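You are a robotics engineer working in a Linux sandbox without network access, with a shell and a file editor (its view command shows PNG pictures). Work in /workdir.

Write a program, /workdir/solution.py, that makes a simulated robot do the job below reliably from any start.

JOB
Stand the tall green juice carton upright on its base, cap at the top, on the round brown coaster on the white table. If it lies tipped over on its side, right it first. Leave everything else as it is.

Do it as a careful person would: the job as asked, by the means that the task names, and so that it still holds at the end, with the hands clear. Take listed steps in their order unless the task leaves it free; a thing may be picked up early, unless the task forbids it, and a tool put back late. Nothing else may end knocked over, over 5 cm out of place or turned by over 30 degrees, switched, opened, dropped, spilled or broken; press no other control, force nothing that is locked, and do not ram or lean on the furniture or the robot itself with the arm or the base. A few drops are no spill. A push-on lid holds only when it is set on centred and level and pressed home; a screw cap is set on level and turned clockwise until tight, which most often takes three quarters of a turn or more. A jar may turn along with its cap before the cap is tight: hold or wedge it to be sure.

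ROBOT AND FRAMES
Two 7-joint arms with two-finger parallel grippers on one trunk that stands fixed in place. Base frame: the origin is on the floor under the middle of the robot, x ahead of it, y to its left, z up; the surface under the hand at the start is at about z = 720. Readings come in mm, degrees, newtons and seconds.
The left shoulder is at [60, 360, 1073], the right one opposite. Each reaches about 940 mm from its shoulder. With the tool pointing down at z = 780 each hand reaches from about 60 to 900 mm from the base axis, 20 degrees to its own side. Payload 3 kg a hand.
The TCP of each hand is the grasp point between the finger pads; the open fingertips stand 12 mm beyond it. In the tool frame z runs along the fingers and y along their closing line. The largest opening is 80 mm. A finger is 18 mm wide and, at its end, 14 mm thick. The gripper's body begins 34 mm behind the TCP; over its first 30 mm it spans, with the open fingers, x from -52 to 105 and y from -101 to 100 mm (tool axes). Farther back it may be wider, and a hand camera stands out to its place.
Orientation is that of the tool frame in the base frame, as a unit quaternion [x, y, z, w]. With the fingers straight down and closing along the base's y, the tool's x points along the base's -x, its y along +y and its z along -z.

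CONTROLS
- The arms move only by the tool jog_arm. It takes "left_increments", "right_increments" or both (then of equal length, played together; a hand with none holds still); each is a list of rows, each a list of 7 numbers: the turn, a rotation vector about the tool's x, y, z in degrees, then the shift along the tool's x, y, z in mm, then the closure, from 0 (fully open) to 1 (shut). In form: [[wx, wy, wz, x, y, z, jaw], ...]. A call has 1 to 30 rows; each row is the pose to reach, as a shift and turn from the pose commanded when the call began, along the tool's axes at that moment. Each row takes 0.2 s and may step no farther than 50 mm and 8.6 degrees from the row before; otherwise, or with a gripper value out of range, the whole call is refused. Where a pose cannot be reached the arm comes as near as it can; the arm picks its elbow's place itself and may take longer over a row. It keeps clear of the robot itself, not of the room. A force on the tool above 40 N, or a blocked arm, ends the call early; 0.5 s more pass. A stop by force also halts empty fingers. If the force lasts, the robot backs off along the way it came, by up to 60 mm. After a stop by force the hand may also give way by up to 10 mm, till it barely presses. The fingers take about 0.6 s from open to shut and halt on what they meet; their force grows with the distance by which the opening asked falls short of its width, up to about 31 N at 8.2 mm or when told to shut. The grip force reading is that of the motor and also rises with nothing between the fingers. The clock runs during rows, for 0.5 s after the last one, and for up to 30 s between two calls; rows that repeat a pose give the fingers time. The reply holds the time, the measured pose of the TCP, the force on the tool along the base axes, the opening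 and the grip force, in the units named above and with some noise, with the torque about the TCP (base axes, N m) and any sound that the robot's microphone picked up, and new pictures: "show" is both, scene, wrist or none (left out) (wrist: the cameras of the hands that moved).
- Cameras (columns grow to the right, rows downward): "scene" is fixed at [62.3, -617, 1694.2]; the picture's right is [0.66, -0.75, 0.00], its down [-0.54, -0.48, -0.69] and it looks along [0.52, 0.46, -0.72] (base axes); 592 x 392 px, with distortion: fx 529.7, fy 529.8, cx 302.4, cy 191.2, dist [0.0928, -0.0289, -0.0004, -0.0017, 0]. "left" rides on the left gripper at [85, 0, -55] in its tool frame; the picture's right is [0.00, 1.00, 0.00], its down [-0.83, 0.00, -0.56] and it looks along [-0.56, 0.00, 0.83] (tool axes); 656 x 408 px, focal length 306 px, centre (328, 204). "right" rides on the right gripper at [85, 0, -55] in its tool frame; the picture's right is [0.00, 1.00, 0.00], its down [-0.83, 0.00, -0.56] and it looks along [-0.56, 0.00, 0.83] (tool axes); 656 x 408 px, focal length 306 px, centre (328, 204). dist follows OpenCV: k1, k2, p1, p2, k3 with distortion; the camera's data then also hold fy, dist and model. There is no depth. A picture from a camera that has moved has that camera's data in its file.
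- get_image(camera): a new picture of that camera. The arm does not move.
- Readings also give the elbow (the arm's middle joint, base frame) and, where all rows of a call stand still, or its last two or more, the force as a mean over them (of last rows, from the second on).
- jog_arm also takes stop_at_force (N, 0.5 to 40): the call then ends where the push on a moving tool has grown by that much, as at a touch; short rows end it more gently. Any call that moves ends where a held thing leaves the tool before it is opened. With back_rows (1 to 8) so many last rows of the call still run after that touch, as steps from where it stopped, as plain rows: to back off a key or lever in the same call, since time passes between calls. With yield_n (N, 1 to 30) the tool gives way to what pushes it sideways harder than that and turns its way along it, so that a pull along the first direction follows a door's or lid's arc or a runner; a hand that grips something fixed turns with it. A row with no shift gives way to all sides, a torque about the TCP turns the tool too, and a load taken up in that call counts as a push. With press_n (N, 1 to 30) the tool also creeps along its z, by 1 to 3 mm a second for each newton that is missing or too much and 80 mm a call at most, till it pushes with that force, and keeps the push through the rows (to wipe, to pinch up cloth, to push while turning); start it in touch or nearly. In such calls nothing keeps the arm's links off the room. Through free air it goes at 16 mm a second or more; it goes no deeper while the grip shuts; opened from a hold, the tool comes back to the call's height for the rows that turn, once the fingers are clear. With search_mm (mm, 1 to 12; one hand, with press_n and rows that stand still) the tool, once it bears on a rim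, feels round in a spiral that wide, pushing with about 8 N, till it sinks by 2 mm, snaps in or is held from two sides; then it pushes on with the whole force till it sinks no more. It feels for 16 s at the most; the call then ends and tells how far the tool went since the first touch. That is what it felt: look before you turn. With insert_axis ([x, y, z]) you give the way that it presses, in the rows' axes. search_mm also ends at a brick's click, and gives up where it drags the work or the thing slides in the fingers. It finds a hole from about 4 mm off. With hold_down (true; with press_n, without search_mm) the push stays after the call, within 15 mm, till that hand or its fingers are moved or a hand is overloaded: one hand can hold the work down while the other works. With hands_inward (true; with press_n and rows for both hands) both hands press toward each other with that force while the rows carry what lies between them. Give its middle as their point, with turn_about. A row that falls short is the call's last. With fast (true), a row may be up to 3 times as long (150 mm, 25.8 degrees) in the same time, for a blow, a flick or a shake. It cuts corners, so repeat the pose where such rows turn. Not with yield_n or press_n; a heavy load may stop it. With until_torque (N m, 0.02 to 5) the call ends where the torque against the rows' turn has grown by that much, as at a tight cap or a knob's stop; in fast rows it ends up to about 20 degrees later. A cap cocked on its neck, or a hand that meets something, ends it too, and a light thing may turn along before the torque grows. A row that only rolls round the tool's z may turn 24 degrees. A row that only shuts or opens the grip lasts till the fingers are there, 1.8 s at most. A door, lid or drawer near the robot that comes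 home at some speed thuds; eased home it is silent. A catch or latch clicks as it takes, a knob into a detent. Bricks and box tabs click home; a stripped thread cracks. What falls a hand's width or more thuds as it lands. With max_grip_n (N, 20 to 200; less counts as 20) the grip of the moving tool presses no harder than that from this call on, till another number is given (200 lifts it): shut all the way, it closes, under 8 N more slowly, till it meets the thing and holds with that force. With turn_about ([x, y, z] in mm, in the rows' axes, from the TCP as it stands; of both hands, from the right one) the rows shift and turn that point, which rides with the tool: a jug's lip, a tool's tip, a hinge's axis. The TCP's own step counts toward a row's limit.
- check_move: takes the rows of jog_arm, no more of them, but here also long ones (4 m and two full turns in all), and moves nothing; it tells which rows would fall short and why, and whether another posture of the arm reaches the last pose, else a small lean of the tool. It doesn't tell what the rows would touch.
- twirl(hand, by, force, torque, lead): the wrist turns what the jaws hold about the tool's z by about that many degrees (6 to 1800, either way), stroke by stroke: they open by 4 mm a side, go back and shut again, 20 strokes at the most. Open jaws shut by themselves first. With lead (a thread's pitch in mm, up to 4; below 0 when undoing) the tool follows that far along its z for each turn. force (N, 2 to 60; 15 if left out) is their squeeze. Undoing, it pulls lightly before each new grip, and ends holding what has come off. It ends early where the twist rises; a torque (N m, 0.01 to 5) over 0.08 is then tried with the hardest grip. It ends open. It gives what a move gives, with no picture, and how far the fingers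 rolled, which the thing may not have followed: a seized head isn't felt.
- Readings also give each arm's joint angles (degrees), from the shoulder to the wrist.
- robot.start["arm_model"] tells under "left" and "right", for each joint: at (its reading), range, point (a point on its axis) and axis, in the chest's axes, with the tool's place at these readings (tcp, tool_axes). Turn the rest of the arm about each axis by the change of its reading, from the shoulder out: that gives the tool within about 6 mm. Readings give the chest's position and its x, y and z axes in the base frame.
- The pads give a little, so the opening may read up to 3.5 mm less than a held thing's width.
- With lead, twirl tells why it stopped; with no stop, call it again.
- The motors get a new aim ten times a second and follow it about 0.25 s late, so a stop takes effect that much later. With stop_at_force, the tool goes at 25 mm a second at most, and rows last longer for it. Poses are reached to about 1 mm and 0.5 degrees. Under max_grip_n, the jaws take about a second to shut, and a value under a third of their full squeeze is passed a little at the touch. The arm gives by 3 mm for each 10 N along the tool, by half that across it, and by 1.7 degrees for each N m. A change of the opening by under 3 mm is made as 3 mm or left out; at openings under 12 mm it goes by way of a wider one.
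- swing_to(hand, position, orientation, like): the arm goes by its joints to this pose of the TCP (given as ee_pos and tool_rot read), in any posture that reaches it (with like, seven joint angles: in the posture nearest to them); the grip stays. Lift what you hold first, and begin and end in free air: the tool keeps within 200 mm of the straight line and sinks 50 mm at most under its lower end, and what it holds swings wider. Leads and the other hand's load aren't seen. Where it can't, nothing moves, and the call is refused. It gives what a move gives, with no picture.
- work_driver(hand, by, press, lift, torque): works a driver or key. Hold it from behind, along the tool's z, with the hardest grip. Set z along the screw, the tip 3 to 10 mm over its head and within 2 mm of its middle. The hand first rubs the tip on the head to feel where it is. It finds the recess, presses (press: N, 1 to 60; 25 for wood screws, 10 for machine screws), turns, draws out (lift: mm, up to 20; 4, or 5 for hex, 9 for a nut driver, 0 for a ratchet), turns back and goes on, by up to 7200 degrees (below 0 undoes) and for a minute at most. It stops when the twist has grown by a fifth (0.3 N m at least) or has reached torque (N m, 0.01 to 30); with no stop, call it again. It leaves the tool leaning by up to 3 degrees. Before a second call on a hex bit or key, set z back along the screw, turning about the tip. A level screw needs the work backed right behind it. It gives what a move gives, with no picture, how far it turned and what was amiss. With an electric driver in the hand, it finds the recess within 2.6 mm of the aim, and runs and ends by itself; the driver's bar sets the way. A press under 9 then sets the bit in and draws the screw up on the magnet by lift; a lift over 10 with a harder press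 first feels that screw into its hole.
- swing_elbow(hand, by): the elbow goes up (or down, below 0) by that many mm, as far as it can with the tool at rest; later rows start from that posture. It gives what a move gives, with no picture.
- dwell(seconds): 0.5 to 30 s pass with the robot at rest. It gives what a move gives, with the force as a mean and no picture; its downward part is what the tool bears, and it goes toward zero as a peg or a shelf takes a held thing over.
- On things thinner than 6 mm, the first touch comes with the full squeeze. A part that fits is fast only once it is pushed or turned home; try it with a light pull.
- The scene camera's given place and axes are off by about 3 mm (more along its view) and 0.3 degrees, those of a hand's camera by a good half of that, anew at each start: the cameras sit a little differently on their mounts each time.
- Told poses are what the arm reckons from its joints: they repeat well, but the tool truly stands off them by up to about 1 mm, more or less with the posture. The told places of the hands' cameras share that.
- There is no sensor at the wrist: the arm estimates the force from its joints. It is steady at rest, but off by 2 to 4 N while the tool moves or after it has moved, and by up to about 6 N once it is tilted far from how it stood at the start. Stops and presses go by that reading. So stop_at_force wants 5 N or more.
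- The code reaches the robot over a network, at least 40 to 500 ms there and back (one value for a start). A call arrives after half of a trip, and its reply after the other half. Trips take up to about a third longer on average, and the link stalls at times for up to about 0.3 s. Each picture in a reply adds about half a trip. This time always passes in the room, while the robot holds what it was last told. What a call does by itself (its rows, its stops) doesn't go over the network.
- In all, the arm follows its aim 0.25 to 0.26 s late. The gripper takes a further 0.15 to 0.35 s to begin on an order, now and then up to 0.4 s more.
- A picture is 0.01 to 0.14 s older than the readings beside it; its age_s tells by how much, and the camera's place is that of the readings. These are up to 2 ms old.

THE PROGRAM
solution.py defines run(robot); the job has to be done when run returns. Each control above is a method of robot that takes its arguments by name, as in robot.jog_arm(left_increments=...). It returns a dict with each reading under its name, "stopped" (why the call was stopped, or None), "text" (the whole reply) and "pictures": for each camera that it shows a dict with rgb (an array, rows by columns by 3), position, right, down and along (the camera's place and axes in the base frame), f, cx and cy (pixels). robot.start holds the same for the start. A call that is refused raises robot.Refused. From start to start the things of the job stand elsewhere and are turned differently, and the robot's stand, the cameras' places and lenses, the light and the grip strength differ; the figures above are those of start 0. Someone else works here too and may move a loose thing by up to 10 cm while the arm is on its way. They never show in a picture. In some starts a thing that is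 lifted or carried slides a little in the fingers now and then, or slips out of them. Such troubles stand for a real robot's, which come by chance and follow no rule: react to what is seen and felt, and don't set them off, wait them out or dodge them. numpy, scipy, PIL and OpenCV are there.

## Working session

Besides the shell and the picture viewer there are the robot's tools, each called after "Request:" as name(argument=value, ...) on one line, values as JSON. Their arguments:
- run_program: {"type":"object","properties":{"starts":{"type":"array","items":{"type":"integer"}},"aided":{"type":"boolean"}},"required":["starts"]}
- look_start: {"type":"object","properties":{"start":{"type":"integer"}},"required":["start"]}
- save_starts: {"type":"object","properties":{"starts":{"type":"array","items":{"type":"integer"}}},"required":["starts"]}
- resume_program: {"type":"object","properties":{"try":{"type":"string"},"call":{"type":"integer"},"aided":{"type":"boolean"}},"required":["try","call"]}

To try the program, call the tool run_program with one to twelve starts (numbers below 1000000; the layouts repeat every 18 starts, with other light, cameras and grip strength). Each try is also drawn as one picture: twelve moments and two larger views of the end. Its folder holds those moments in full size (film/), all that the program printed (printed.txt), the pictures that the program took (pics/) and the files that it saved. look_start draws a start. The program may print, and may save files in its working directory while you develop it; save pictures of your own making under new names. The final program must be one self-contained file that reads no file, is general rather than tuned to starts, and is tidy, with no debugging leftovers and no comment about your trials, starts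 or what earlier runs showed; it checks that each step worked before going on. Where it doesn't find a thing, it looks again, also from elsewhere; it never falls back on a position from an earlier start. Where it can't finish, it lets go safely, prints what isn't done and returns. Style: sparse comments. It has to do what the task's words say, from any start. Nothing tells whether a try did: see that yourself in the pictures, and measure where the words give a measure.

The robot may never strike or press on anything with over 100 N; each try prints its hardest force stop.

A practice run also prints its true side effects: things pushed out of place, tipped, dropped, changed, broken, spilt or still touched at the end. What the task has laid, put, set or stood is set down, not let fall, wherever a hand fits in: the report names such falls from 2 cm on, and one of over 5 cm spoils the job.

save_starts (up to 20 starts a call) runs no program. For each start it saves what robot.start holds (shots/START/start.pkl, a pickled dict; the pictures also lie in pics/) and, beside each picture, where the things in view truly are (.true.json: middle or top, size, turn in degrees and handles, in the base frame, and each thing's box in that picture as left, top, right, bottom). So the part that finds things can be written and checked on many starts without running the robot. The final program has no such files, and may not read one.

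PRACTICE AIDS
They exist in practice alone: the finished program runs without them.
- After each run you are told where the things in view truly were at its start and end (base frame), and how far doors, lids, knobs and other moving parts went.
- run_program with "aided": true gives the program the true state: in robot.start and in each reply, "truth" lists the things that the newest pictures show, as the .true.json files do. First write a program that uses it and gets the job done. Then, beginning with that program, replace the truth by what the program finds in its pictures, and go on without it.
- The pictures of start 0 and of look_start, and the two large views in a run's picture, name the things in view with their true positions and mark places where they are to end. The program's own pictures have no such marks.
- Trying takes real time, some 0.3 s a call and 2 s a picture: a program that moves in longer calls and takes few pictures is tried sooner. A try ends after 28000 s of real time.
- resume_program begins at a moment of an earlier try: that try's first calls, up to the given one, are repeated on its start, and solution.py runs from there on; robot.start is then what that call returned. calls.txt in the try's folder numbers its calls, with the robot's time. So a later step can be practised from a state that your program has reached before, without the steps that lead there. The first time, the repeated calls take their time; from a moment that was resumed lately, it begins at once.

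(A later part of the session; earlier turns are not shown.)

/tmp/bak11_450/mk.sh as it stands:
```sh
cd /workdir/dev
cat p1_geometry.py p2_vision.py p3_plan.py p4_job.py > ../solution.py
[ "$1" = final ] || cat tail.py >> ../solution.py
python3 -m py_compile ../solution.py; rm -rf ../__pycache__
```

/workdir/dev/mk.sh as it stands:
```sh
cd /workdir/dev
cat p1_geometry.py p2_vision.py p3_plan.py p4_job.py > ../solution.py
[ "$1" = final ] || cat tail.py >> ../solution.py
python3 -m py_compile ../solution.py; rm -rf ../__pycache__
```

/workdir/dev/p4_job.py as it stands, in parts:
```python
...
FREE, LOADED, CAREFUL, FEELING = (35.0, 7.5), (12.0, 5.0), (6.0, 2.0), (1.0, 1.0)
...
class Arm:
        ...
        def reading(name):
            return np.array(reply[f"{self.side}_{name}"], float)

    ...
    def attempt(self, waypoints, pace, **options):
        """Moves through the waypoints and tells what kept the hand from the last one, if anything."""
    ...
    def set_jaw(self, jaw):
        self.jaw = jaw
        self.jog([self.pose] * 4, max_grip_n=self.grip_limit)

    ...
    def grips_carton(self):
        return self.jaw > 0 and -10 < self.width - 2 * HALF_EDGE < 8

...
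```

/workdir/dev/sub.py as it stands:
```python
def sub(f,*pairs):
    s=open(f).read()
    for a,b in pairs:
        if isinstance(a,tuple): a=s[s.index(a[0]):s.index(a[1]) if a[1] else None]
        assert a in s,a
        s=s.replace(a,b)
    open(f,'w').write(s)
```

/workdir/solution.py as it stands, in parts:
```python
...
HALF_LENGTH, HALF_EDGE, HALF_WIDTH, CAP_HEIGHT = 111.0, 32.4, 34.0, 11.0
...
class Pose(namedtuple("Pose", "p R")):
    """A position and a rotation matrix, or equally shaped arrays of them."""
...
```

```bash
cd /workdir/dev; cat p4_job.py
```

```text
# ---------------------------------------------------------------- motion

FREE, LOADED, CAREFUL, FEELING = (35.0, 7.5), (12.0, 5.0), (6.0, 2.0), (1.0, 1.0)
GRIP_FORCE = 20
FELL_SHORT = "the hand fell short"


class Setback(Exception):
    """A step did not work."""


class Arm:
    def __init__(self, robot, side):
        self.robot, self.side = robot, side
        self.kinematics = Kinematics(robot.start, side)
        self.jaw, self.grip_limit = 0.0, GRIP_FORCE
        self.symmetry, self.camera_offset = 0.0, np.zeros(3)
        self.read(robot.start)
        self.home, self.home_joints = raised(self.pose), self.joints

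    def read(self, reply):
        def reading(name):
            return np.array(reply[f"{self.side}_{name}"], float)

        self.pose = Pose(reading("ee_pos"), Rotation.from_quat(reading("tool_rot")).as_matrix())
        self.joints, self.force = reading("joint angles"), reading("wrist_force")
        self.width, self.squeeze = reading("gripper_width"), reading("grasp_force")

    def spheres(self):
        return self.kinematics.spheres(self.joints, self.width)

    def correct(self, view):
        """Moves the view to where the hand's camera truly sits: across the fingers, their symmetry tells."""
        if self.width > 78:
            self.symmetry = self.symmetry + finger_symmetry(view)
            shift = MIRROR_SHIFTS[self.symmetry.argmax()] if self.symmetry.any() else 0
            self.camera_offset[1] = -shift / 2 * view.project(self.pose.p)[1] / view.f
        view.origin += self.pose.R @ self.camera_offset

    def rows(self, poses):
        steps = self.pose.inverse() @ stacked(poses)
        rows = np.c_[rotation_vector(steps.R), steps.p, np.full(len(poses), self.jaw)]
        return {f"{self.side}_increments": rows.tolist()}

    def jog(self, poses, **options):
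        reply = self.robot.jog_arm(**self.rows(poses), **options)
        self.read(reply)
        return reply["stopped"]

    def can_reach(self, poses):
        return "fall short" not in self.robot.check_move(**self.rows(poses))["text"]

    def attempt(self, waypoints, pace, **options):
        """Moves through the waypoints and tells what kept the hand from the last one, if anything."""
        while waypoints:
            poses = [self.pose]
            for waypoint in waypoints:
                steps = int((poses[-1].gap(waypoint) / pace).max() + 0.9)
                poses += between(poses[-1], waypoint, steps) if steps else []
            now, waypoints = poses[1:31], poses[31:]
            stopped = now and self.jog(now, **options)
            if stopped or (now and (self.pose.gap(now[-1]) > (10, 5)).any()):
                return stopped or FELL_SHORT
        return None

    def follow(self, waypoints, pace, **options):
        trouble = self.attempt(waypoints, pace, **options)
        if trouble:
            raise Setback(trouble)

    def set_jaw(self, jaw):
        self.jaw = jaw
        self.jog([self.pose] * 4, max_grip_n=self.grip_limit)

    def grip(self):
        """Shuts with the least force, and asks for more only if the gripper is weak."""
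        self.set_jaw(1.0)
        if self.grips_carton() and self.squeeze < 0.9 * GRIP_FORCE:
            self.grip_limit = 1.15 * GRIP_FORCE
            self.set_jaw(1.0)

    def grips_carton(self):
        return self.jaw > 0 and -10 < self.width - 2 * HALF_EDGE < 8

    def back_off(self):
        clear = self.pose.shifted(-RETREAT * self.pose.R[:, 2])
        self.attempt([clear], LOADED)
        self.attempt([clear.shifted(60 * UP - 40 * clear.R[:, 2])], FREE)

    def go_to(self, pose):
        start = raised(self.pose)
        ways = [[start] + way for way in ways_round(start, pose, 10)]
        postures, costs = rehearse(self, self.joints, stacked(map(stacked, ways)))
        self.attempt(ways[np.argmin(costs + np.abs(postures[:, -1] - self.home_joints).max(1) / 30)], FREE)

    def go_home(self):
        self.go_to(self.home)
        if np.abs(self.joints - self.home_joints).max() > 35 and self.pose.p[2] > SAFE_HEIGHT - 30:
            orientation = Rotation.from_matrix(self.home.R).as_quat()
            with suppress(self.robot.Refused):
                self.read(self.robot.swing_to(hand=self.side, position=self.home.p.tolist(),
                                              orientation=orientation.tolist(), like=self.home_joints.tolist()))


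# ---------------------------------------------------------------- the job

ATTEMPTS, TOLERANCE = 14, 16.0


class Job:
    def __init__(self, robot):
        self.robot = robot
        self.arms = [Arm(robot, "left"), Arm(robot, "right")]
        self.white = {name: white_of(picture["rgb"]) for name, picture in robot.start["pictures"].items()}
        self.views, self.carton, self.coaster, self.clutter = {}, None, None, None
        self.arm, self.hold, self.state = None, None, None
        self.regrips, self.slides, self.failures = 0, 0, Counter()
        self.pushed = np.zeros(3)

    def other(self, arm):
        return self.arms[arm is self.arms[0]]

    def look(self, show="wrist"):
        left, right = (arm.rows([arm.pose]) for arm in self.arms)
        reply = self.robot.jog_arm(**left, **right, show=show)
        for arm in self.arms:
            arm.read(reply)
        self.views = {}
        for name, picture in reply["pictures"].items():
            spheres = [arm.spheres()[:FINGER_SPHERES if arm.side == name else None] for arm in self.arms]
            self.views[name] = View(picture, self.white[name], np.vstack(spheres), 7.0 if name == "scene" else 1.5)
        for arm in self.arms:
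            arm.correct(self.views[arm.side])
        return list(self.views.values())

    def survey(self):
        """Finds carton and coaster, from further viewpoints if need be."""
        middle = np.r_[WORK_AREA.mean(0), TABLE]
        viewpoints = [(arm, middle + [ahead, side * aside, 0])
                      for ahead, aside in ((0, 50), (170, 130), (-170, 130), (50, 380))
                      for arm, side in zip(self.arms, (1, -1))]
        carton = coaster = None
        for arm, target in [(None, None)] + viewpoints:
            if arm:
                other = self.other(arm)
                arm.attempt(Lookouts(arm, target, other).best(other.joints[None])[1], FREE)
            views = self.look("both")
            carton = find_carton(views, self.carton) or carton
            found = find_coaster(views, carton)
            coaster = coaster if found is None else found
            if carton and coaster is None and self.covers_coaster(carton):
                coaster = self.coaster
            if carton and coaster is not None:
                return self.note(carton, coaster)
        raise Setback("the carton is not found" if carton is None else "the coaster is not found")

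    def note(self, carton, coaster):
        """Takes a sighting, and sums up those moves of the coaster that the carton has caused."""
        if self.coaster is not None and lowest(carton) < TABLE + 12:
            if min(gap_to(pose, self.coaster) for pose in (self.carton, carton)) < COASTER_RADIUS + 6:
                self.pushed += coaster - self.coaster
        self.carton, self.coaster = carton, coaster

    def covers_coaster(self, carton):
        return self.coaster is not None and not is_upright(carton) and gap_to(carton, self.coaster) < 25

    def is_done(self):
        base = self.carton.p - HALF_LENGTH * self.carton.R[:, 2]
        return self.carton.R[2, 2] > np.cos(np.radians(5)) and np.linalg.norm(base[:2] - self.coaster[:2]) < TOLERANCE

    def map_clutter(self):
        """Adds a look from either side to the last one."""
        views, middle = list(self.views.values()), np.r_[(self.carton.p + self.coaster)[:2] / 2, TABLE]
        for arm, angle in zip(self.arms, (105, -105)):
            arm.go_to(viewpoint(middle, angle, 320))
        self.survey()
        self.clutter = Clutter(views + list(self.views.values()), self.carton, self.coaster)

    def choose(self, plans):
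        """The easiest plan that the arm confirms, if any, with the other hand placed to watch it."""
        plans = [plan for plan in plans if plan.cost < IMPOSSIBLE]
        lookouts = {arm: Lookouts(self.other(arm), self.coaster, arm) for arm in {plan.arm for plan in plans}}
        options = [(plan, *lookouts[plan.arm].best(plan.postures)) for plan in plans]
        for plan, _, lookout in sorted(options, key=lambda option: option[0].cost + option[1])[:12]:
            watcher = self.other(plan.arm)
            if (watcher.pose.gap(lookout[-1]) > (10, 5)).any():
                watcher.attempt(lookout, FREE)
            if plan.arm.can_reach(plan.approach + plan.path[:-3:2] + plan.path[-3:]):
                return plan
        return None

    def confirm(self, carton):
        if carton is None or (carton.gap(self.carton) > (25, 12)).any():
            raise Setback("the carton is not where it was")
        self.carton = carton

    def reach_round(self, plan):
        """Brings the open fingers round the carton, with two looks on the way."""
        arm = self.arm = plan.arm
        self.failures[plan.kind] += 1
        self.carton = plan.approach[-1] @ plan.hold.inverse()
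        arm.follow(plan.approach[:-2], FREE)
        self.confirm(resting_fit(self.look(), self.carton))
        arm.follow([(self.carton @ plan.hold).shifted(NEAR_GAP * self.carton.R[:, 0])], LOADED, stop_at_force=12)
        self.look()
        self.confirm(best_fit([self.views[arm.side]], [self.carton], KNOWN, least=8))
        grasp = self.carton @ plan.hold
        arm.attempt([grasp.shifted(NEAR_GAP * self.carton.R[:, 0]), grasp], CAREFUL, stop_at_force=10)
        if arm.pose.gap(grasp)[0] > 7:
            raise Setback("the fingers do not get round the carton")
        self.failures.clear()

    def pick_up(self, plan):
        """Grips and lifts, and gives the hold as it was at first. A lying carton shows the camera's depth error."""
        arm, resting = self.arm, self.carton
        self.hold, self.state = plan.hold, np.r_[resting.p[:2], plan.route[0, 2:]]
        arm.grip()
        self.check_hold()
        error = 0.0 if is_upright(resting) else np.clip((resting.p - self.carton.p) @ arm.pose.R[:, 2], -6, 6)
        arm.camera_offset[2] += error
        self.hold = self.carton.shifted(error * arm.pose.R[:, 2]).inverse() @ arm.pose
        arm.follow([arm.pose.shifted(CARRY_HEIGHT * UP)], CAREFUL)
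        return self.hold

    def check_hold(self):
        """Sees where the coaster is and how the carton now sits in the fingers; tells whether the latter showed."""
        views, tool = self.look(), self.arm.pose
        if not self.arm.grips_carton():
            raise Setback("the carton is not in the fingers")
        guesses = [(tool @ self.hold.inverse()).shifted(-slide * UP) for slide in (0, 14, 28)]
        guesses += [tool @ Pose(np.zeros(3), rotation([0, pivot, 0])) @ self.hold.inverse() for pivot in (-12, 12)]
        carton = best_fit(views, guesses, held_spread(guesses[0]))
        if carton:
            seen, midplane = carton.inverse() @ tool, np.array([1, 0, 1])
            self.hold = Pose(seen.p * midplane, frame(seen.R[:, 0] * midplane, seen.R[:, 2] * midplane))
        held = tool @ self.hold.inverse()
        coaster = find_coaster(views, held)
        self.note(held, self.coaster if coaster is None else coaster)
        return carton is not None

    def check_slide(self, first_hold, seen):
        """A carton that has slid far in the fingers, or down to the table, needs a new grip."""
        outward, _, along = self.hold.p - first_hold.p
        pivot, pitch, allowed = self.hold.gap(first_hold)[1], self.state[3], 8 + 2 * self.regrips
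        shifted = outward > allowed + 8 * (pitch > 45) or along > 50 or (pitch == 0 and pivot > allowed)
        grounded = self.arm.force[2] > -3 and (not seen or lowest(self.carton) < TABLE + 12)
        if shifted or grounded:
            self.regrips += 1
            raise Setback("the carton has slid in the fingers")

    def path(self, start, end):
        return listed(carried(np.linspace(start, end, 5)) @ self.hold)

    def reroute(self):
        routes = possible_routes(self.state, self.coaster, self.clutter)
        plan = self.choose(plan_carry(self.arm, self.arm.joints, self.hold, *routes, self.clutter))
        if plan is None:
            raise Setback("the coaster is out of reach with this hold")
        return plan.route

    def carry(self, route, first_hold):
        """Takes the carton to just over the coaster in short legs, with a look after each."""
        corners, corrections, stops, trouble = list(route[1:]), 0, 0, None
        for _ in range(80):
            seen = self.check_hold()
            self.check_slide(first_hold, seen)
            if trouble == FELL_SHORT or np.linalg.norm(self.coaster[:2] - route[-1, :2]) > 15:
                route = self.reroute()
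                corners, corrections, trouble = list(route[1:]), 0, None
                continue
            while corners and np.abs(corners[0] - self.state).max() < 1:
                corners.pop(0)
            if corners:
                shift = 50 if self.state[3] > 0 else 80
                legs = np.ceil(np.abs((corners[0] - self.state) / [shift, shift, 70, 31, 50]).max())
                state, pace = self.state + (corners[0] - self.state) / legs, LOADED
            else:
                state, pace = np.r_[self.coaster[:2], self.state[2], 90, HOVER_HEIGHT], CAREFUL
                corrections += 1
                if corrections > 4 or (seen and (self.carton.gap(carried(state)) < (4, 1.5)).all()):
                    return
            trouble = self.arm.attempt(self.path(self.state, state), pace, stop_at_force=8)
            if trouble is None:
                self.state = state
            elif (stops := stops + 1) > 3:
                raise Setback(trouble)
        raise Setback("the carton does not get to the coaster")

    def lower(self):
        """Lowers the carton until something takes its weight."""
        arm = self.arm
        load, room = arm.force[2], lowest(arm.pose @ self.hold.inverse()) - TABLE
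        arm.attempt([arm.pose.shifted(-(room + 10) * UP)], FEELING, stop_at_force=8)
        for _ in range(6):
            if arm.force[2] > min(load + 6, -2) or not arm.grips_carton():
                break
            arm.jog([arm.pose.shifted(-0.8 * UP)])

    def set_down(self):
        self.lower()
        self.check_hold()
        if lowest(self.carton) > self.coaster[2] + 8:
            raise Setback("the carton does not come to rest on the coaster")
        self.arm.set_jaw(0.0)
        self.arm.back_off()
        self.arm = None

    def move_aside(self):
        """Levels the held carton over a place where it can rest."""
        state = state_of(self.arm.pose @ self.hold.inverse())
        for place in resting_places(state, self.hold, self.coaster, self.coaster - self.pushed, self.clutter)[:12]:
            if np.abs(place - state)[:4].max() < 3:
                return
            way = self.path(np.r_[state[:4], place[4]], place)
            if self.arm.can_reach(way):
                self.arm.attempt(way[:1], CAREFUL)
                self.arm.attempt(way[1:], LOADED, stop_at_force=12)
                return

    def let_go(self):
        """Puts down what is held, lying or standing, and takes the hand away."""
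        arm = self.arm
        if arm is None:
            return
        arm.set_jaw(arm.jaw)
        if arm.grips_carton():
            self.move_aside()
        if arm.grips_carton():
            self.lower()
        if arm.width > 50:
            arm.set_jaw(0.0)
        arm.back_off()
        arm.set_jaw(0.0)
        arm.go_home()
        self.arm = None

    def shift_carton(self):
        """Puts the carton down nearer, or out of the coaster's way."""
        holds = HOLDS if is_upright(self.carton) else HOLDS[:3] + FAR_HOLDS
        plan = self.choose(plan_grasps(self.arms, self.carton, holds, self.clutter, self.failures))
        if plan is None:
            raise Setback("the carton is out of reach")
        self.reach_round(plan)
        self.pick_up(plan)
        self.check_hold()
        self.let_go()

    def restore_coaster(self):
        """Slides the coaster back after the carton has pushed it away."""
        proper = self.coaster - self.pushed
        self.slides += 1
        plan = self.choose(plan_slides(self.arms, self.coaster, proper, self.carton, self.clutter))
        if plan is None:
            return self.shift_carton()
        arm = self.arm = plan.arm
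        arm.set_jaw(0.5)
        arm.follow(plan.approach[:-1], FREE)
        arm.follow(plan.approach[-1:], LOADED, stop_at_force=12)
        arm.attempt([arm.pose.shifted(-22 * UP)], FEELING, stop_at_force=6)
        end = arm.pose.shifted((plan.path[-1].p - arm.pose.p) * [1, 1, 0])
        arm.jog([arm.pose] * 8 + between(arm.pose, end, 22), press_n=7)
        self.let_go()
        self.survey()
        self.pushed = self.coaster - proper

    def transfer(self):
        grasps = plan_grasps(self.arms, self.carton, HOLDS, self.clutter, self.failures)
        plan = self.choose(plan_transfer(grasps, self.coaster, self.clutter))
        if plan:
            self.reach_round(plan)
            self.carry(plan.route, self.pick_up(plan))
            self.set_down()
        elif spare_reach(self.carton.p) < 30 and not is_upright(self.carton):
            self.shift_carton()
        else:
            raise Setback("no way to the coaster is in reach")

    def advance(self):
        self.map_clutter()
        if np.linalg.norm(self.pushed) > PUSH_LIMIT and self.slides < 4:
            self.restore_coaster()
        else:
            self.transfer()


def run(robot):
    job = Job(robot)
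    for attempts_left in range(ATTEMPTS, -1, -1):
        try:
            job.survey()
            if job.is_done():
                print("The carton stands on the coaster.")
                if np.linalg.norm(job.pushed) > 50:
                    print("Not done: the coaster is not back in its place.")
                return
            if attempts_left:
                job.advance()
        except (Setback, robot.Refused) as trouble:
            print(f"Setback: {trouble}")
            job.let_go()
    print("Not done: the carton does not stand on the coaster.")
```

```bash
cd /workdir; sed -n 1,36p runs/017_start13/txt.txt | cut -c1-260; cat runs/017_start13/printed.txt; ls runs/017_start13 runs/017_start13/film; sed -n 14,24p runs/017_start13/calls.txt | cut -c1-400
```

```text
SURVEY [809.  -70.1 753.2] [  -0. -100.    0.] (99, 4) ERR [-1.  -0.6 -0.8] 0.1 true [810.  -69.5 754. ] [   0. -100.    0.] pushed [0. 0.] coaster [620. -18.] [622.0, -19.0, 723.0]
  #2 t6 l jog_a12 [ 655.  176. 1108.] q [  8   9   8 102   7  64 -62] w 80.0 0.0 F [1.9, -0.4, -0.5] 
  #3 t9 r jog_a12 [ 656. -264. 1108.] q [  8   6  -1 106   9  65 -72] w 80.0 0.0 F [1.3, -1.2, -0.2] 
SURVEY [810.5 -68.9 752.6] [  -0. -100.   -0.] (118, 18) ERR [ 0.5  0.6 -1.4] 0.3 true [810.  -69.5 754. ] [   0. -100.    0.] pushed [0. 0.] coaster [622. -18.] [622.0, -19.0, 723.0]
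  #5 t19 l jog_a8 [ 659.  188. 1111.] q [  6  12  10  98   5  70 -87] w 80.0 0.1 F [0.4, 0.1, 0.0] 
  #6 check: every row is in reach
PLAN right d4.0 s11.0 lean10.0 cam -1.0 cost 11.8 [767.2 -93.9] head [-90. -90.  18.  90.  90.]
  #7 t25 r jog_a27 [811. -81. 896.] q [ 24  61 -12  50  22  68 101] w 80.0 0.1 F [-0.5, -2.3, 0.9] 
TRACK [809.9 -67.6 754.1] roll [-0. -0.] (67, 1) off [0.  0.5 0. ] ERR [-0.1  1.9  0.1] 0.1 true [810.  -69.5 754. ] [   0. -100.    0.]
  #9 t31 r jog_a7 [810. -79. 813.] q [ 24  68 -11  50  22  61 100] w 80.0 0.1 F [1.6, 0.6, 0.0] 
TRACK [810.2 -67.6 754.2] roll [-0.  -0.2] (26, 0) off [0.  0.5 0. ] ERR [0.2 1.9 0.2] 0.2 true [810.  -69.5 754. ] [   0. -100.    0.]
  #11 t35 r jog_a11 [810. -78. 758.] q [ 23  75 -10  45  22  58 100] w 80.0 0.1 F [0.5, -0.5, 0.0] 
  #12 t37 r jog_a4 [810. -78. 758.] q [ 23  75 -10  45  22  58 100] w 66.7 17.9 F [-1.6, 1.3, 0.1] 
  #13 t38 r jog_a4 [810. -78. 758.] q [ 23  75 -10  45  22  58 100] w 66.7 17.7 F [-2.0, 1.5, 0.1] 
HOLD [810. -68. -90.   0.  30.] d6.7 s10.5 lean9.4 (31, 1) True [622. -16.] ERR [-0.1  1.7 -2.1] 0.8 true [810.  -69.5 754. ] [   0. -100.    0.]
  #15 t42 r jog_a5 [810. -78. 788.] q [ 24  71 -10  49  22  59 100] w 66.3 17.5 F [2.7, -2.1, -9.0] 
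HOLD [810. -68. -90.   0.  30.] d5.3 s10.1 lean9.0 (29, 0) True [624. -16.] ERR [ 0.4  1.4 -1.3] 0.5 true [810.  -69.5 784. ] [   0. -100.   -1.]
  #17 t45 r jog_a5 [789. -91. 791.] q [ 25  63 -10  62  23  54  98] w 67.1 0.0 F [1.4, -1.1, 1.0] stopped in row 4 (right hand): the force on the tool changed by as much as was asked; the 
  #19 t49 r jog_a4 [790. -91. 801.] q [ 25  62 -11  63  22  54  98] w 0.0 0.1 F [0.2, -1.8, 4.2] stopped in row 4 (right hand): the force on the tool passed its limit at 40 N (the reading
  #20 t52 r jog_a8 [ 790. -106.  893.] q [ 25  52 -12  66  21  60  98] w 0.0 0.0 F [0.6, -1.8, -0.4] 
  #21 t53 r jog_a3 [ 790. -112.  994.] q [ 25  46 -13  63  19  70 100] w 0.0 0.0 F [1.5, -0.9, -0.5] 
  #22 t55 r jog_a4 [ 790. -112.  994.] q [ 25  46 -13  63  19  70 100] w 80.0 0.0 F [1.6, -0.9, 0.1] 
  #23 t60 r jog_a23 [ 502. -240. 1090.] q [ 26 -16 -10 133  -3  63  17] w 80.0 0.0 F [2.4, 0.5, -0.7] 
SURVEY [794.1 -82.2 753.2] [   0. -100.   -1.] (91, 8) ERR [ 1.1  0.3 -0.8] 0.4 true [793.  -82.5 754. ] [   0. -100.    0.] pushed [0. 0.] coaster [622. -18.] [622.0, -19.0, 723.0]
  #25 t65 l jog_a10 [ 648.  170. 1108.] q [  8   8   9 104   6  64 -61] w 80.0 0.1 F [0.4, 0.6, 0.2] 
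  #26 t68 r jog_a10 [ 649. -271. 1108.] q [ 25   5 -19 107  11  65 -74] w 80.0 0.0 F [0.9, -0.1, -0.1] 
SURVEY [793.7 -81.8 753.1] [   0. -100.   -1.] (114, 18) ERR [ 0.7  0.7 -0.9] 0.8 true [793.  -82.5 754. ] [   0. -100.    0.] pushed [0. 0.] coaster [622. -18.] [622.0, -19.0, 723.0]
  #28 t78 l jog_a8 [ 658.  188. 1111.] q [  5  11  10  98   5  70 -87] w 80.0 0.0 F [2.1, 0.5, -1.8] 
  #29 check: every row is in reach
PLAN right d3.0 s11.0 lean0.0 cam 1.0 cost 8.5 [793.7 -81.8] head [-90. -90. -90. -15. -15.]
  #30 t81 r jog_a9 [795. -95. 897.] q [ 27  57 -13  56  13  68 -75] w 80.0 0.0 F [2.9, -1.4, 0.3] 
TRACK [793.2 -82.9 754.1] roll [0.1 0.1] (65, 2) off [ 0.   0.5 -2.2] ERR [ 0.2 -0.4  0.1] 0.1 true [793.  -82.5 754. ] [   0. -100.    0.]
  #32 t86 r jog_a7 [794. -95. 812.] q [ 27  64 -12  57  12  60 -75] w 80.0 0.0 F [1.8, -0.5, -0.7] 
TRACK [793.2 -82.9 754.4] roll [0. 0.] (27, 0) off [ 0.   0.5 -2.2] ERR [ 0.2 -0.4  0.4] 0.1 true [793.  -82.5 754. ] [   0. -100.    0.]
  #34 t90 r jog_a11 [793. -94. 757.] q [ 27  71 -13  53  14  58 -75] w 80.0 0.0 F [1.7, 0.0, 0.1] 
  #35 t92 r jog_a4 [793. -94. 757.] q [ 27  71 -13  53  14  58 -75] w 66.3 17.6 F [1.6, -0.1, 0.1] 
Setback: the carton is not in the fingers
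Setback: forced for practice
The carton stands on the coaster.
runs/017_start13:
calls.txt
film
film.png
log.pkl
maps.pkl
pics
printed.txt
solution.py
txt.txt

runs/017_start13/film:
00_0s.png
01_10s.png
02_31s.png
03_49s.png
04_61s.png
05_78s.png
06_104s.png
07_126s.png
08_147s.png
09_178s.png
10_210s.png
11_230s.png
14 39.4 s jog_arm
15 41.7 s jog_arm
16 42.6 s jog_arm
17 45.3 s jog_arm
18 47.6 s jog_arm
19 49.2 s jog_arm
20 51.5 s jog_arm
21 52.9 s jog_arm
22 55.0 s jog_arm
23 60.3 s jog_arm
24 61.2 s jog_arm
```

```bash
cd /workdir; cat dev/ts.py; for f in runs/01[0-7]_start*/txt.txt; do awk -v f=$f '/stopped/ && /left the tool|changed by as much|passed its limit/ {l=$0; if (match(l, / w [0-9.]+ [0-9.]+ /)) { split(substr(l,RSTART,RLENGTH),a," "); if (a[3]<10 ) {print f; print substr(l,1,200); getline; print substr($0,1,200)} } }' $f; done | sed 's/q \[[^]]*\]//' | head -90
```

```text
import re,glob,sys
for f in sorted(sum((glob.glob(f'/workdir/runs/{a}*/txt.txt') for a in sys.argv[1:]),[])):
    L=open(f).read().split('\n'); ev=[]; hold=None; last=None; t0=0; held=False
    for i,l in enumerate(L):
        m=re.match(r'HOLD \[(.*?)\] d(\S+) s(\S+) lean(\S+)',l)
        if m: hold=m.group(1).split(); 
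        if 'MOVED' in l:
            a=[float(x) for x in re.findall(r'-?\d+\.\d',l)]; ev.append(f'C{((a[0]-a[3])**2+(a[1]-a[4])**2)**.5:.0f}')
        m=re.match(r'  #(\d+) t(\d+) (\w) .* w (\S+) (\S+) F \[(.*?)\](.*)',l)
        if not m: continue
        n,t,s,w,g=int(m[1]),int(m[2]),m[3],float(m[4]),float(m[5])
        if not held and 55<w<73 and g>14: held=s; t0=t
        elif held==s and w>75: held=False
        elif held==s and (g<10 or w<55):
            nxt=[x for x in L[i+1:i+6] if re.match(r'  #\d+ t\d+ '+s,x)][:1]
            ev.append(f'#{n}+{t-t0}s p{hold and hold[3]} w{w:.0f}/{g:.0f}->{nxt and re.search(r" w (\S+ \S+)",nxt[0])[1]}'); held=False
    if ev: print(f.split('/')[3],' | '.join(ev))
runs/013_start14/txt.txt
  #48 t217 r jog_a8 [ 643. -113.  789.]  w 67.1 0.0 F [0.2, 0.0, -1.2] stopped in row 2 (right hand): the force on the tool changed by as much as was asked; the 
  #50 t220 r jog_a4 [ 646. -112.  799.]  w 18.2 0.1 F [-0.4, 0.0, 2.8] stopped in row 3 (right hand): the held thing left the tool; the commanded pose is now the
runs/013_start14/txt.txt
  #68 t270 l jog_a5 [ 645. -113.  788.]  w 62.7 0.3 F [-3.0, 0.0, 1.9] stopped in row 5 (left hand): the held thing left the tool; the commanded pose is now the 
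  #69 t272 l jog_a4 [ 646. -114.  794.]  w 44.5 13.3 F [-4.0, 4.3, 10.4] 
runs/013_start14/txt.txt
  #70 t273 l jog_a8 [ 645. -113.  816.]  w 26.6 0.1 F [-1.5, 0.1, -1.1] stopped in row 3 (left hand): the held thing left the tool; the commanded pose is now the 
  #71 t275 l jog_a5 [ 645. -114.  990.]  w 0.0 33.3 F [-3.3, 0.2, 1.0] 
runs/014_start14/txt.txt
  #10 t264 r jog_a22 [ 672. -179.  738.]  w 39.8 0.1 F [-1.1, 0.2, 0.7] stopped in row 16 (right hand): the force on the tool changed by as much as was asked; the
  !! MOVED coaster [673.0, -180.0, 723.0] [662.0, -128.0, 723.0]
runs/015_start14/txt.txt
  #18 t42 r jog_a8 [ 769. -132.  807.]  w 66.5 0.0 F [-0.4, 0.4, -1.1] stopped in row 4 (right hand): the force on the tool changed by as much as was asked; the 
  #20 t45 r jog_a4 [ 770. -134.  806.]  w 5.9 0.1 F [-0.3, 0.5, -0.7] 
runs/015_start14/txt.txt
  #40 t100 r jog_a9 [ 772. -136.  828.]  w 66.4 0.0 F [-0.3, 0.1, 1.0] stopped in row 7 (right hand): the force on the tool changed by as much as was asked; the  heard: 
  #42 t103 r jog_a4 [ 772. -137.  826.]  w 8.5 0.1 F [-0.7, -0.3, 1.4] 
runs/016_start12/txt.txt
  #35 t85 l jog_a22 [ 558. -118.  738.]  w 40.1 0.0 F [0.9, -1.4, 1.5] stopped in row 17 (left hand): the force on the tool changed by as much as was asked; the 
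  !! MOVED coaster [557.0, -117.0, 723.0] [628.0, -115.0, 723.0]
runs/016_start12/txt.txt
  #60 t142 r jog_a4 [ 737. -132.  809.]  w 59.8 0.1 F [0.5, -0.4, 2.2] stopped in row 4 (right hand): the held thing left the tool; the commanded pose is now the
  #61 t142 r jog_a4 [ 738. -132.  809.]  w 42.2 0.0 F [0.5, -1.8, 1.3] stopped in row 1 (right hand): the held thing left the tool; the commanded pose is now the
runs/016_start8/txt.txt
  #41 t95 r jog_a5 [736. -99. 796.]  w 45.9 3.8 F [1.1, -0.9, 3.1] stopped in row 5 (right hand): the held thing left the tool; the commanded pose is now the
  #42 t96 r jog_a4 [735. -98. 800.]  w 14.3 1.0 F [-1.2, -0.8, 3.2] stopped in row 2 (right hand): the held thing left the tool; the commanded pose is now the
runs/016_start8/txt.txt
  #80 t191 l jog_a22 [446. -66. 738.]  w 39.5 0.2 F [1.8, 1.2, 1.1] stopped in row 17 (left hand): the force on the tool changed by as much as was asked; the 
  !! MOVED coaster [447.0, -63.0, 723.0] [518.0, -71.0, 723.0]
runs/017_start13/txt.txt
  #17 t45 r jog_a5 [789. -91. 791.]  w 67.1 0.0 F [1.4, -1.1, 1.0] stopped in row 4 (right hand): the force on the tool changed by as much as was asked; the 
  #19 t49 r jog_a4 [790. -91. 801.]  w 0.0 0.1 F [0.2, -1.8, 4.2] stopped in row 4 (right hand): the force on the tool passed its limit at 40 N (the reading
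runs/017_start8/txt.txt
  #16 t39 r jog_a4 [762. -84. 798.]  w 8.7 0.5 F [-2.5, -2.1, 3.9] stopped in row 1 (right hand): the held thing left the tool; the commanded pose is now the
  #17 t41 r jog_a8 [762. -83. 892.]  w 0.0 0.0 F [1.9, 0.0, -2.6] 
runs/017_start8/txt.txt
  #40 t94 r jog_a9 [ 817. -101.  804.]  w 50.1 0.1 F [-0.2, 0.0, -1.0] stopped in row 4 (right hand): the held thing left the tool; the commanded pose is now the
  #42 t97 r jog_a4 [ 817. -101.  804.]  w 0.0 18.5 F [0.5, -0.4, -0.1] 
```

```bash
cd /workdir; python3 - <<'E'
import re,glob,numpy as np,collections
rows=[]
for f in sorted(glob.glob('runs/0*/txt.txt')):
    L=[m for m in (re.match(r'  #(\d+) t(\d+) (\w) .* w (\S+) (\S+) F \[(.*?)\](.*)',l) for l in open(f)) if m]
    for i,m in enumerate(L):
        w,g=float(m[4]),float(m[5])
        if 42<w<76:
            nxt=[x for x in L[i+1:] if x[3]==m[3]][:1]
            rows.append((f,m[1],w,g,nxt and (nxt[0][4],nxt[0][5]),m[7][:75]))
g=np.array([r[3] for r in rows]);w=np.array([r[2] for r in rows])
print(len(rows),np.histogram(g,[0,1,3,6,9,12,14,16,18,20,24,40])[0])
print('width when squeezing',np.percentile(w[g>12],[0,0.5,2,50,98,100]))
for r in rows:
    if 1<r[3]<15 or (r[3]>=15 and r[2]<60): print(r)
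print([ (r[2],r[4]) for r in rows if r[3]<=1])
E
```

```text
577 [  8   0   1   0   1   1   3 106 242 215   0]
width when squeezing [44.5 64.1 64.1 66.  66.3 66.8]
('runs/013_start14/txt.txt', '69', 44.5, 13.3, ('26.6', '0.1'), ' ')
('runs/016_start8/txt.txt', '41', 45.9, 3.8, ('14.3', '1.0'), ' stopped in row 5 (right hand): the held thing left the tool; the commanded')
('runs/017_start8/txt.txt', '14', 46.8, 10.6, ('8.7', '0.5'), ' ')
[(67.1, ('18.2', '0.1')), (62.7, ('44.5', '13.3')), (66.5, ('5.9', '0.1')), (66.4, ('8.5', '0.1')), (59.8, ('42.2', '0.0')), (42.2, ('0.0', '4.4')), (67.1, ('0.0', '0.1')), (50.1, ('0.0', '18.5'))]
```

```bash
cd /workdir; python3 dev/ts.py 00 01; grep -h "HOLD" runs/01[0-7]*/txt.txt | awk '{gsub(/[\[\]]/,""); if ($5>45) print}' | awk '{s=$8; sub("s","",s); if (s+0>25) print}' | cut -c1-150 | head -20
```

```text
007_start0 C22 | C22 | C44 | C22 | C22 | C44 | C22 | C22 | C44 | C22 | C22 | C22 | C22 | C559 | C44 | C559 | C22 | C22 | C559 | C44 | C559 | C22 | C22 | C559 | C44 | C559 | C22 | C22 | C559 | C44 | C22 | C559 | C22 | C559 | C44 | C22 | C559 | C22 | C559 | C44 | C22 | C559 | C22 | C559 | C44 | C22 | C559 | C22 | C559 | C44 | C22 | C559 | C22 | C559 | C559 | C44 | C22 | C22 | C44 | C22 | C22 | C44 | C22 | C22 | C44 | C22 | C22 | C44 | C22 | C22 | C44 | C22 | C22 | C44 | C22 | C22 | C44 | C22 | C22 | C44 | C22 | C22 | C44 | C22 | C22 | C44 | C22 | C22 | C44 | C22 | C22 | C44 | C22 | C22 | C44 | C22 | C22 | C44 | C22 | C22 | C44 | C22 | C22 | C44 | C22 | C22 | C44 | C22 | C22 | C44 | C22 | C22
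007_start6 C22 | C22 | C44 | C22 | C22 | C44 | C22 | C22 | C44 | C22 | C22 | C22 | C22 | C438 | C100 | C44 | C533 | C22 | C22 | C438 | C100 | C44 | C22 | C533 | C22 | C438 | C100 | C44 | C22 | C533 | C22 | C438 | C100 | C44 | C22 | C533 | C22 | C438 | C100 | C44 | C22 | C533 | C22 | C438 | C100 | C44 | C22 | C533 | C22 | C438 | C100 | C44 | C22 | C533 | C22 | C438 | C100 | C44 | C22 | C533 | C22 | C438 | C100 | C44 | C22 | C533 | C22 | C438 | C100 | C44 | C22 | C533 | C22 | C438 | C100 | C44 | C22 | C533 | C22 | C438 | C100 | C44 | C22 | C533 | C22 | C438 | C100 | C44 | C22 | C533 | C22 | C438 | C100 | C44 | C22 | C22 | C533 | C438 | C100 | C44 | C22 | C22 | C533 | C438 | C44 | C22 | C22 | C438 | C438 | C438 | C22 | C22 | C44 | C22 | C22 | C22 | C22 | C438 | C100 | C44 | C22 | C533 | C22 | C438 | C100 | C44 | C22 | C533 | C22 | C438 | C100 | C44 | C22 | C533 | C22 | C438 | C100 | C44 | C22 | C22 | C533 | C438 | C100 | C44 | C22 | C22 | C533 | C438 | C100 | C44 | C22 | C22 | C533 | C438 | C100 | C44 | C22 | C22 | C533 | C438 | C100 | C44 | C22 | C22 | C533 | C438 | C100 | C44 | C22 | C533 | C22 | C438 | C44 | C22 | C438 | C22 | C438 | C44 | C438 | C22 | C22 | C438 | C44 | C438 | C22 | C22 | C438 | C44 | C438 | C22 | C22 | C438 | C44 | C438 | C22 | C22 | C438 | C438 | C44 | C22 | C22 | C44 | C22 | C22 | C44 | C22 | C22 | C44 | C22 | C22 | C44 | C22 | C22 | C44 | C22 | C22 | C44 | C22 | C22 | C44 | C22 | C22 | C44 | C22 | C22 | C44 | C22 | C22 | C44 | C22 | C22 | C44 | C22 | C22 | C44 | C22 | C22 | C44 | C22 | C22 | C44 | C22 | C22 | C44 | C22 | C22 | C44 | C22 | C22 | C44 | C22 | C22
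007_start9 C22 | C22 | C44 | C22 | C22 | C44 | C22 | C22 | C44 | C22 | C22 | C22 | C22 | C593 | C44 | C22 | C593 | C22 | C593 | C44 | C22 | C593 | C22 | C593 | C44 | C22 | C593 | C22 | C593 | C44 | C22 | C22 | C593 | C593 | C44 | C22 | C22 | C593 | C593 | C44 | C22 | C22 | C593 | C593 | C44 | C22 | C22 | C593 | C593 | C44 | C22 | C22 | C593 | C593 | C44 | C22 | C593 | C22 | C44 | C22 | C22 | C44 | C22 | C22 | C44 | C22 | C22 | C44 | C22 | C22 | C44 | C22 | C22 | C44 | C22 | C22 | C44 | C22 | C22 | C44 | C22 | C22 | C44 | C22 | C22 | C44 | C22 | C22 | C44 | C22 | C22 | C44 | C22 | C22 | C44 | C22 | C22 | C44 | C22 | C22 | C44 | C22 | C22 | C44 | C22 | C22 | C593 | C44 | C22 | C22 | C593 | C593 | C44 | C22 | C22 | C593 | C44 | C22 | C22 | C44 | C22 | C22 | C44 | C22 | C22 | C44 | C22 | C22 | C593 | C44 | C22 | C22 | C593 | C44 | C22 | C22 | C593 | C44 | C22 | C22 | C593 | C593 | C44 | C22 | C22 | C593 | C44 | C22 | C22 | C44 | C22 | C22 | C593 | C44 | C22 | C22 | C593 | C593 | C44 | C22 | C22 | C593 | C593 | C44 | C22 | C22 | C593 | C593 | C44 | C22 | C22 | C593 | C593 | C593 | C44 | C22 | C22 | C44 | C22 | C22 | C44 | C22 | C22
008_start3 C97
009_start30 C81 | C29 | C29 | C138
010_start30 C43
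013_start14 C70 | #48+12s p0. w67/0->18.2 0.1 | #68+3s p0. w63/0->44.5 13.3
014_start14 C53
015_start14 #18+9s p0. w66/0->5.9 0.1 | #40+7s p0. w66/0->8.5 0.1
016_start12 C107 | C71 | #60+8s p0. w60/0->42.2 0.0
016_start8 #41+4s p0. w46/4->14.3 1.0 | C105 | C71
017_start13 #17+8s p0. w67/0->0.0 0.1
017_start8 #14+3s p0. w47/11->8.7 0.5 | #40+14s p0. w50/0->0.0 18.5
HOLD  759. -136.  -14.   90.   30. d4.6 s43.5 lean7.6 (49, 13) True  666. -112. ERR  2.6 -1.4 -2.5 0.9 true  763.  -133.1  833.6 -17.   2.  98.
HOLD  712. -126.   -0.   90.   30. d21.9 s69.3 lean18.0 (59, 4) True  666. -110. ERR  0.   1.5 -2.2 1.3 true  737.9 -130.2  833.6 -17.   3.  99.
HOLD  666. -116.   14.   90.   30. d28.4 s95.4 lean14.7 (80, 9) True  624. -108. ERR  1.8  0.2 -3.3 0.3 true  664.7 -116.1  837.5   5.   2. 100.
HOLD  666. -116.   14.   90.   30. d26.4 s95.7 lean16.0 (63, 0) True  624. -110. ERR  2.2  0.4 -2.9 1.3 true  664.7 -116.1  837.5   5.   2. 100.
HOLD 641. -73.  14.  90.  30. d26.6 s95.5 lean14.4 (61, 1) True  624. -110. ERR  1.8  0.3 -3.5 1.1 true 636.8 -74.1 862.5   4.   2. 100.
HOLD 641. -73.   6.  90.  30. d30.7 s94.2 lean2.4 (78, 8) True  622. -110. ERR  1.7 -0.6 -3.7 0.6 true 623.9 -74.1 861.6 19.  2. 98.
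HOLD 641. -73.  -1.  90.  30. d32.9 s92.3 lean-9.5 (78, 13) True  622. -110. ERR  1.4 -0.4 -3.6 0.9 true 621.9 -72.  861.6 19.  0. 98.
HOLD  624. -108.   -1.   90.   30. d34.0 s90.7 lean-19.4 (75, 13) True  622. -110. ERR  2.5 -0.4 -3.2 0.4 true  606.1 -107.   861.6 17.  0. 99.
HOLD  622. -110.   -1.   90.   20. d36.3 s96.4 lean-30.6 (61, 10) True  622. -110. ERR  1.5 -0.7 -2.5 0.8 true  603.  -109.   842.6 18. -1. 98.
HOLD  622. -110.   -1.   90.   20. d36.5 s94.7 lean-40.7 (54, 11) True  622. -110. ERR  2.2 -0.7 -3.1 0.7 true  603.1 -109.   850.6 17. -1. 99.
HOLD  622. -110.   -1.   90.   20. d31.6 s95.3 lean-39.3 (39, 1) True  622. -110. ERR -0.1 -0.6 -3.1 0.9 true  620.1 -109.   854.5  -2.  -1. 100.
HOLD  622. -110.   -1.   90.   20. d31.8 s95.5 lean-39.3 (39, 1) True  622. -110. ERR  0.6 -0.6 -2.8 1.2 true  621.9 -110.   853.5   2.   0. 100.
HOLD  622. -110.   -1.   90.   20. d32.0 s95.6 lean-39.4 (39, 1) True  624. -110. ERR  0.1 -0.4 -3.  1.0 true  621.9 -110.   837.5   2.   0. 100.
HOLD  609.  -66. -104.   90.   30. d8.4 s44.9 lean22.5 (42, 2) True  492. -122. ERR  1.4  4.  -3.3 1.5 true 608.  -71.  831.5   0.   0. 100.
HOLD  742. -142.   56.   90.   30. d7.5 s43.7 lean20.4 (50, 1) True 572. -44. ERR  0.4 -0.5  2.1 0.7 true  742.  -144.   831.5   0.   0. 100.
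HOLD  796. -111.  -37.   90.   30. d6.3 s34.1 lean-2.3 (19, 10) True 622. -18. ERR -2.4  2.2  2.3 1.8 true  800.  -115.   834.5   1.   0. 100.
HOLD 772. -68. -37.  90.  30. d7.5 s46.9 lean-2.1 (30, 16) True 622. -18. ERR -1.4  0.5 -1.1 0.6 true 775.1 -69.1 850.5  -2.   2. 100.
HOLD 772. -68. -22.  90.  30. d7.6 s46.8 lean-2.3 (35, 13) True 622. -16. ERR -1.7 -0.2 -1.1 0.8 true 774.  -68.  862.5  -1.   0. 100.
HOLD 772. -68. -22.  90.  30. d8.0 s52.2 lean-2.6 (44, 22) True 622. -16. ERR -0.7 -0.4 -0.2 0.4 true 773.  -68.  855.5   0.   0. 100.
HOLD 772. -68.  -7.  90.  30. d5.3 s52.3 lean-2.7 (42, 12) True 622. -16. ERR -3.5 -0.3 -1.2 0.5 true 773.  -68.  862.5  -1.   0. 100.
```

```bash
cd /workdir/dev; mkdir -p bak13; cp p?_*.py tail.py bak13/; cat sub.py; python3 - <<'E'
from sub import sub
sub('p4_job.py',
('''        self.pose = Pose(reading("ee_pos"), Rotation.from_quat(reading("tool_rot")).as_matrix())
        self.joints, self.force = reading("joint angles"), reading("wrist_force")
        self.width, self.squeeze = reading("gripper_width"), reading("grasp_force")
''','''        held = self.grips_carton()
        self.pose = Pose(reading("ee_pos"), Rotation.from_quat(reading("tool_rot")).as_matrix())
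        self.joints, self.force = reading("joint angles"), reading("wrist_force")
        self.width, self.squeeze = reading("gripper_width"), reading("grasp_force")
        if held and not self.grips_carton():
            self.jaw = 0.0  # shutting further would pinch the carton that has slipped out
'''),
('''        return self.jaw > 0 and -10 < self.width - 2 * HALF_EDGE < 8
''','''        return self.jaw > 0 and self.squeeze > 5 and -10 < self.width - 2 * HALF_EDGE < 8
'''),
('''        arm.set_jaw(arm.jaw)
''',''))
E
sed -i "s/^_FORCE = .*/_FORCE = None/" tail.py; sh mk.sh; grep -n "_FORCE =\|_DROP =\|_PUSHED =" ../solution.py; diff bak13/p4_job.py p4_job.py
```

```text
def sub(f,*pairs):
    s=open(f).read()
    for a,b in pairs:
        if isinstance(a,tuple): a=s[s.index(a[0]):s.index(a[1]) if a[1] else None]
        assert a in s,a
        s=s.replace(a,b)
    open(f,'w').write(s)
760:GRIP_FORCE = 20
1225:_PUSHED = None
1231:_FORCE = None
1240:_DROP = False
26a27
>         held = self.grips_carton()
29a31,32
>         if held and not self.grips_carton():
>             self.jaw = 0.0  # shutting further would pinch the carton that has slipped out
85c88
<         return self.jaw > 0 and -10 < self.width - 2 * HALF_EDGE < 8
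---
>         return self.jaw > 0 and self.squeeze > 5 and -10 < self.width - 2 * HALF_EDGE < 8
327d329
<         arm.set_jaw(arm.jaw)
```

```bash
cd /workdir/dev; python3 - <<'E'
from sub import sub
sub('p4_job.py',
('''                self.arm.attempt(way[:1], CAREFUL)
                self.arm.attempt(way[1:], LOADED, stop_at_force=12)
''','''                self.arm.attempt(way[:1], CAREFUL)
                if self.arm.grips_carton():
                    self.arm.attempt(way[1:], LOADED, stop_at_force=12)
'''))
E
sh mk.sh; wc -l ../solution.py
```

```text
1250 ../solution.py
```

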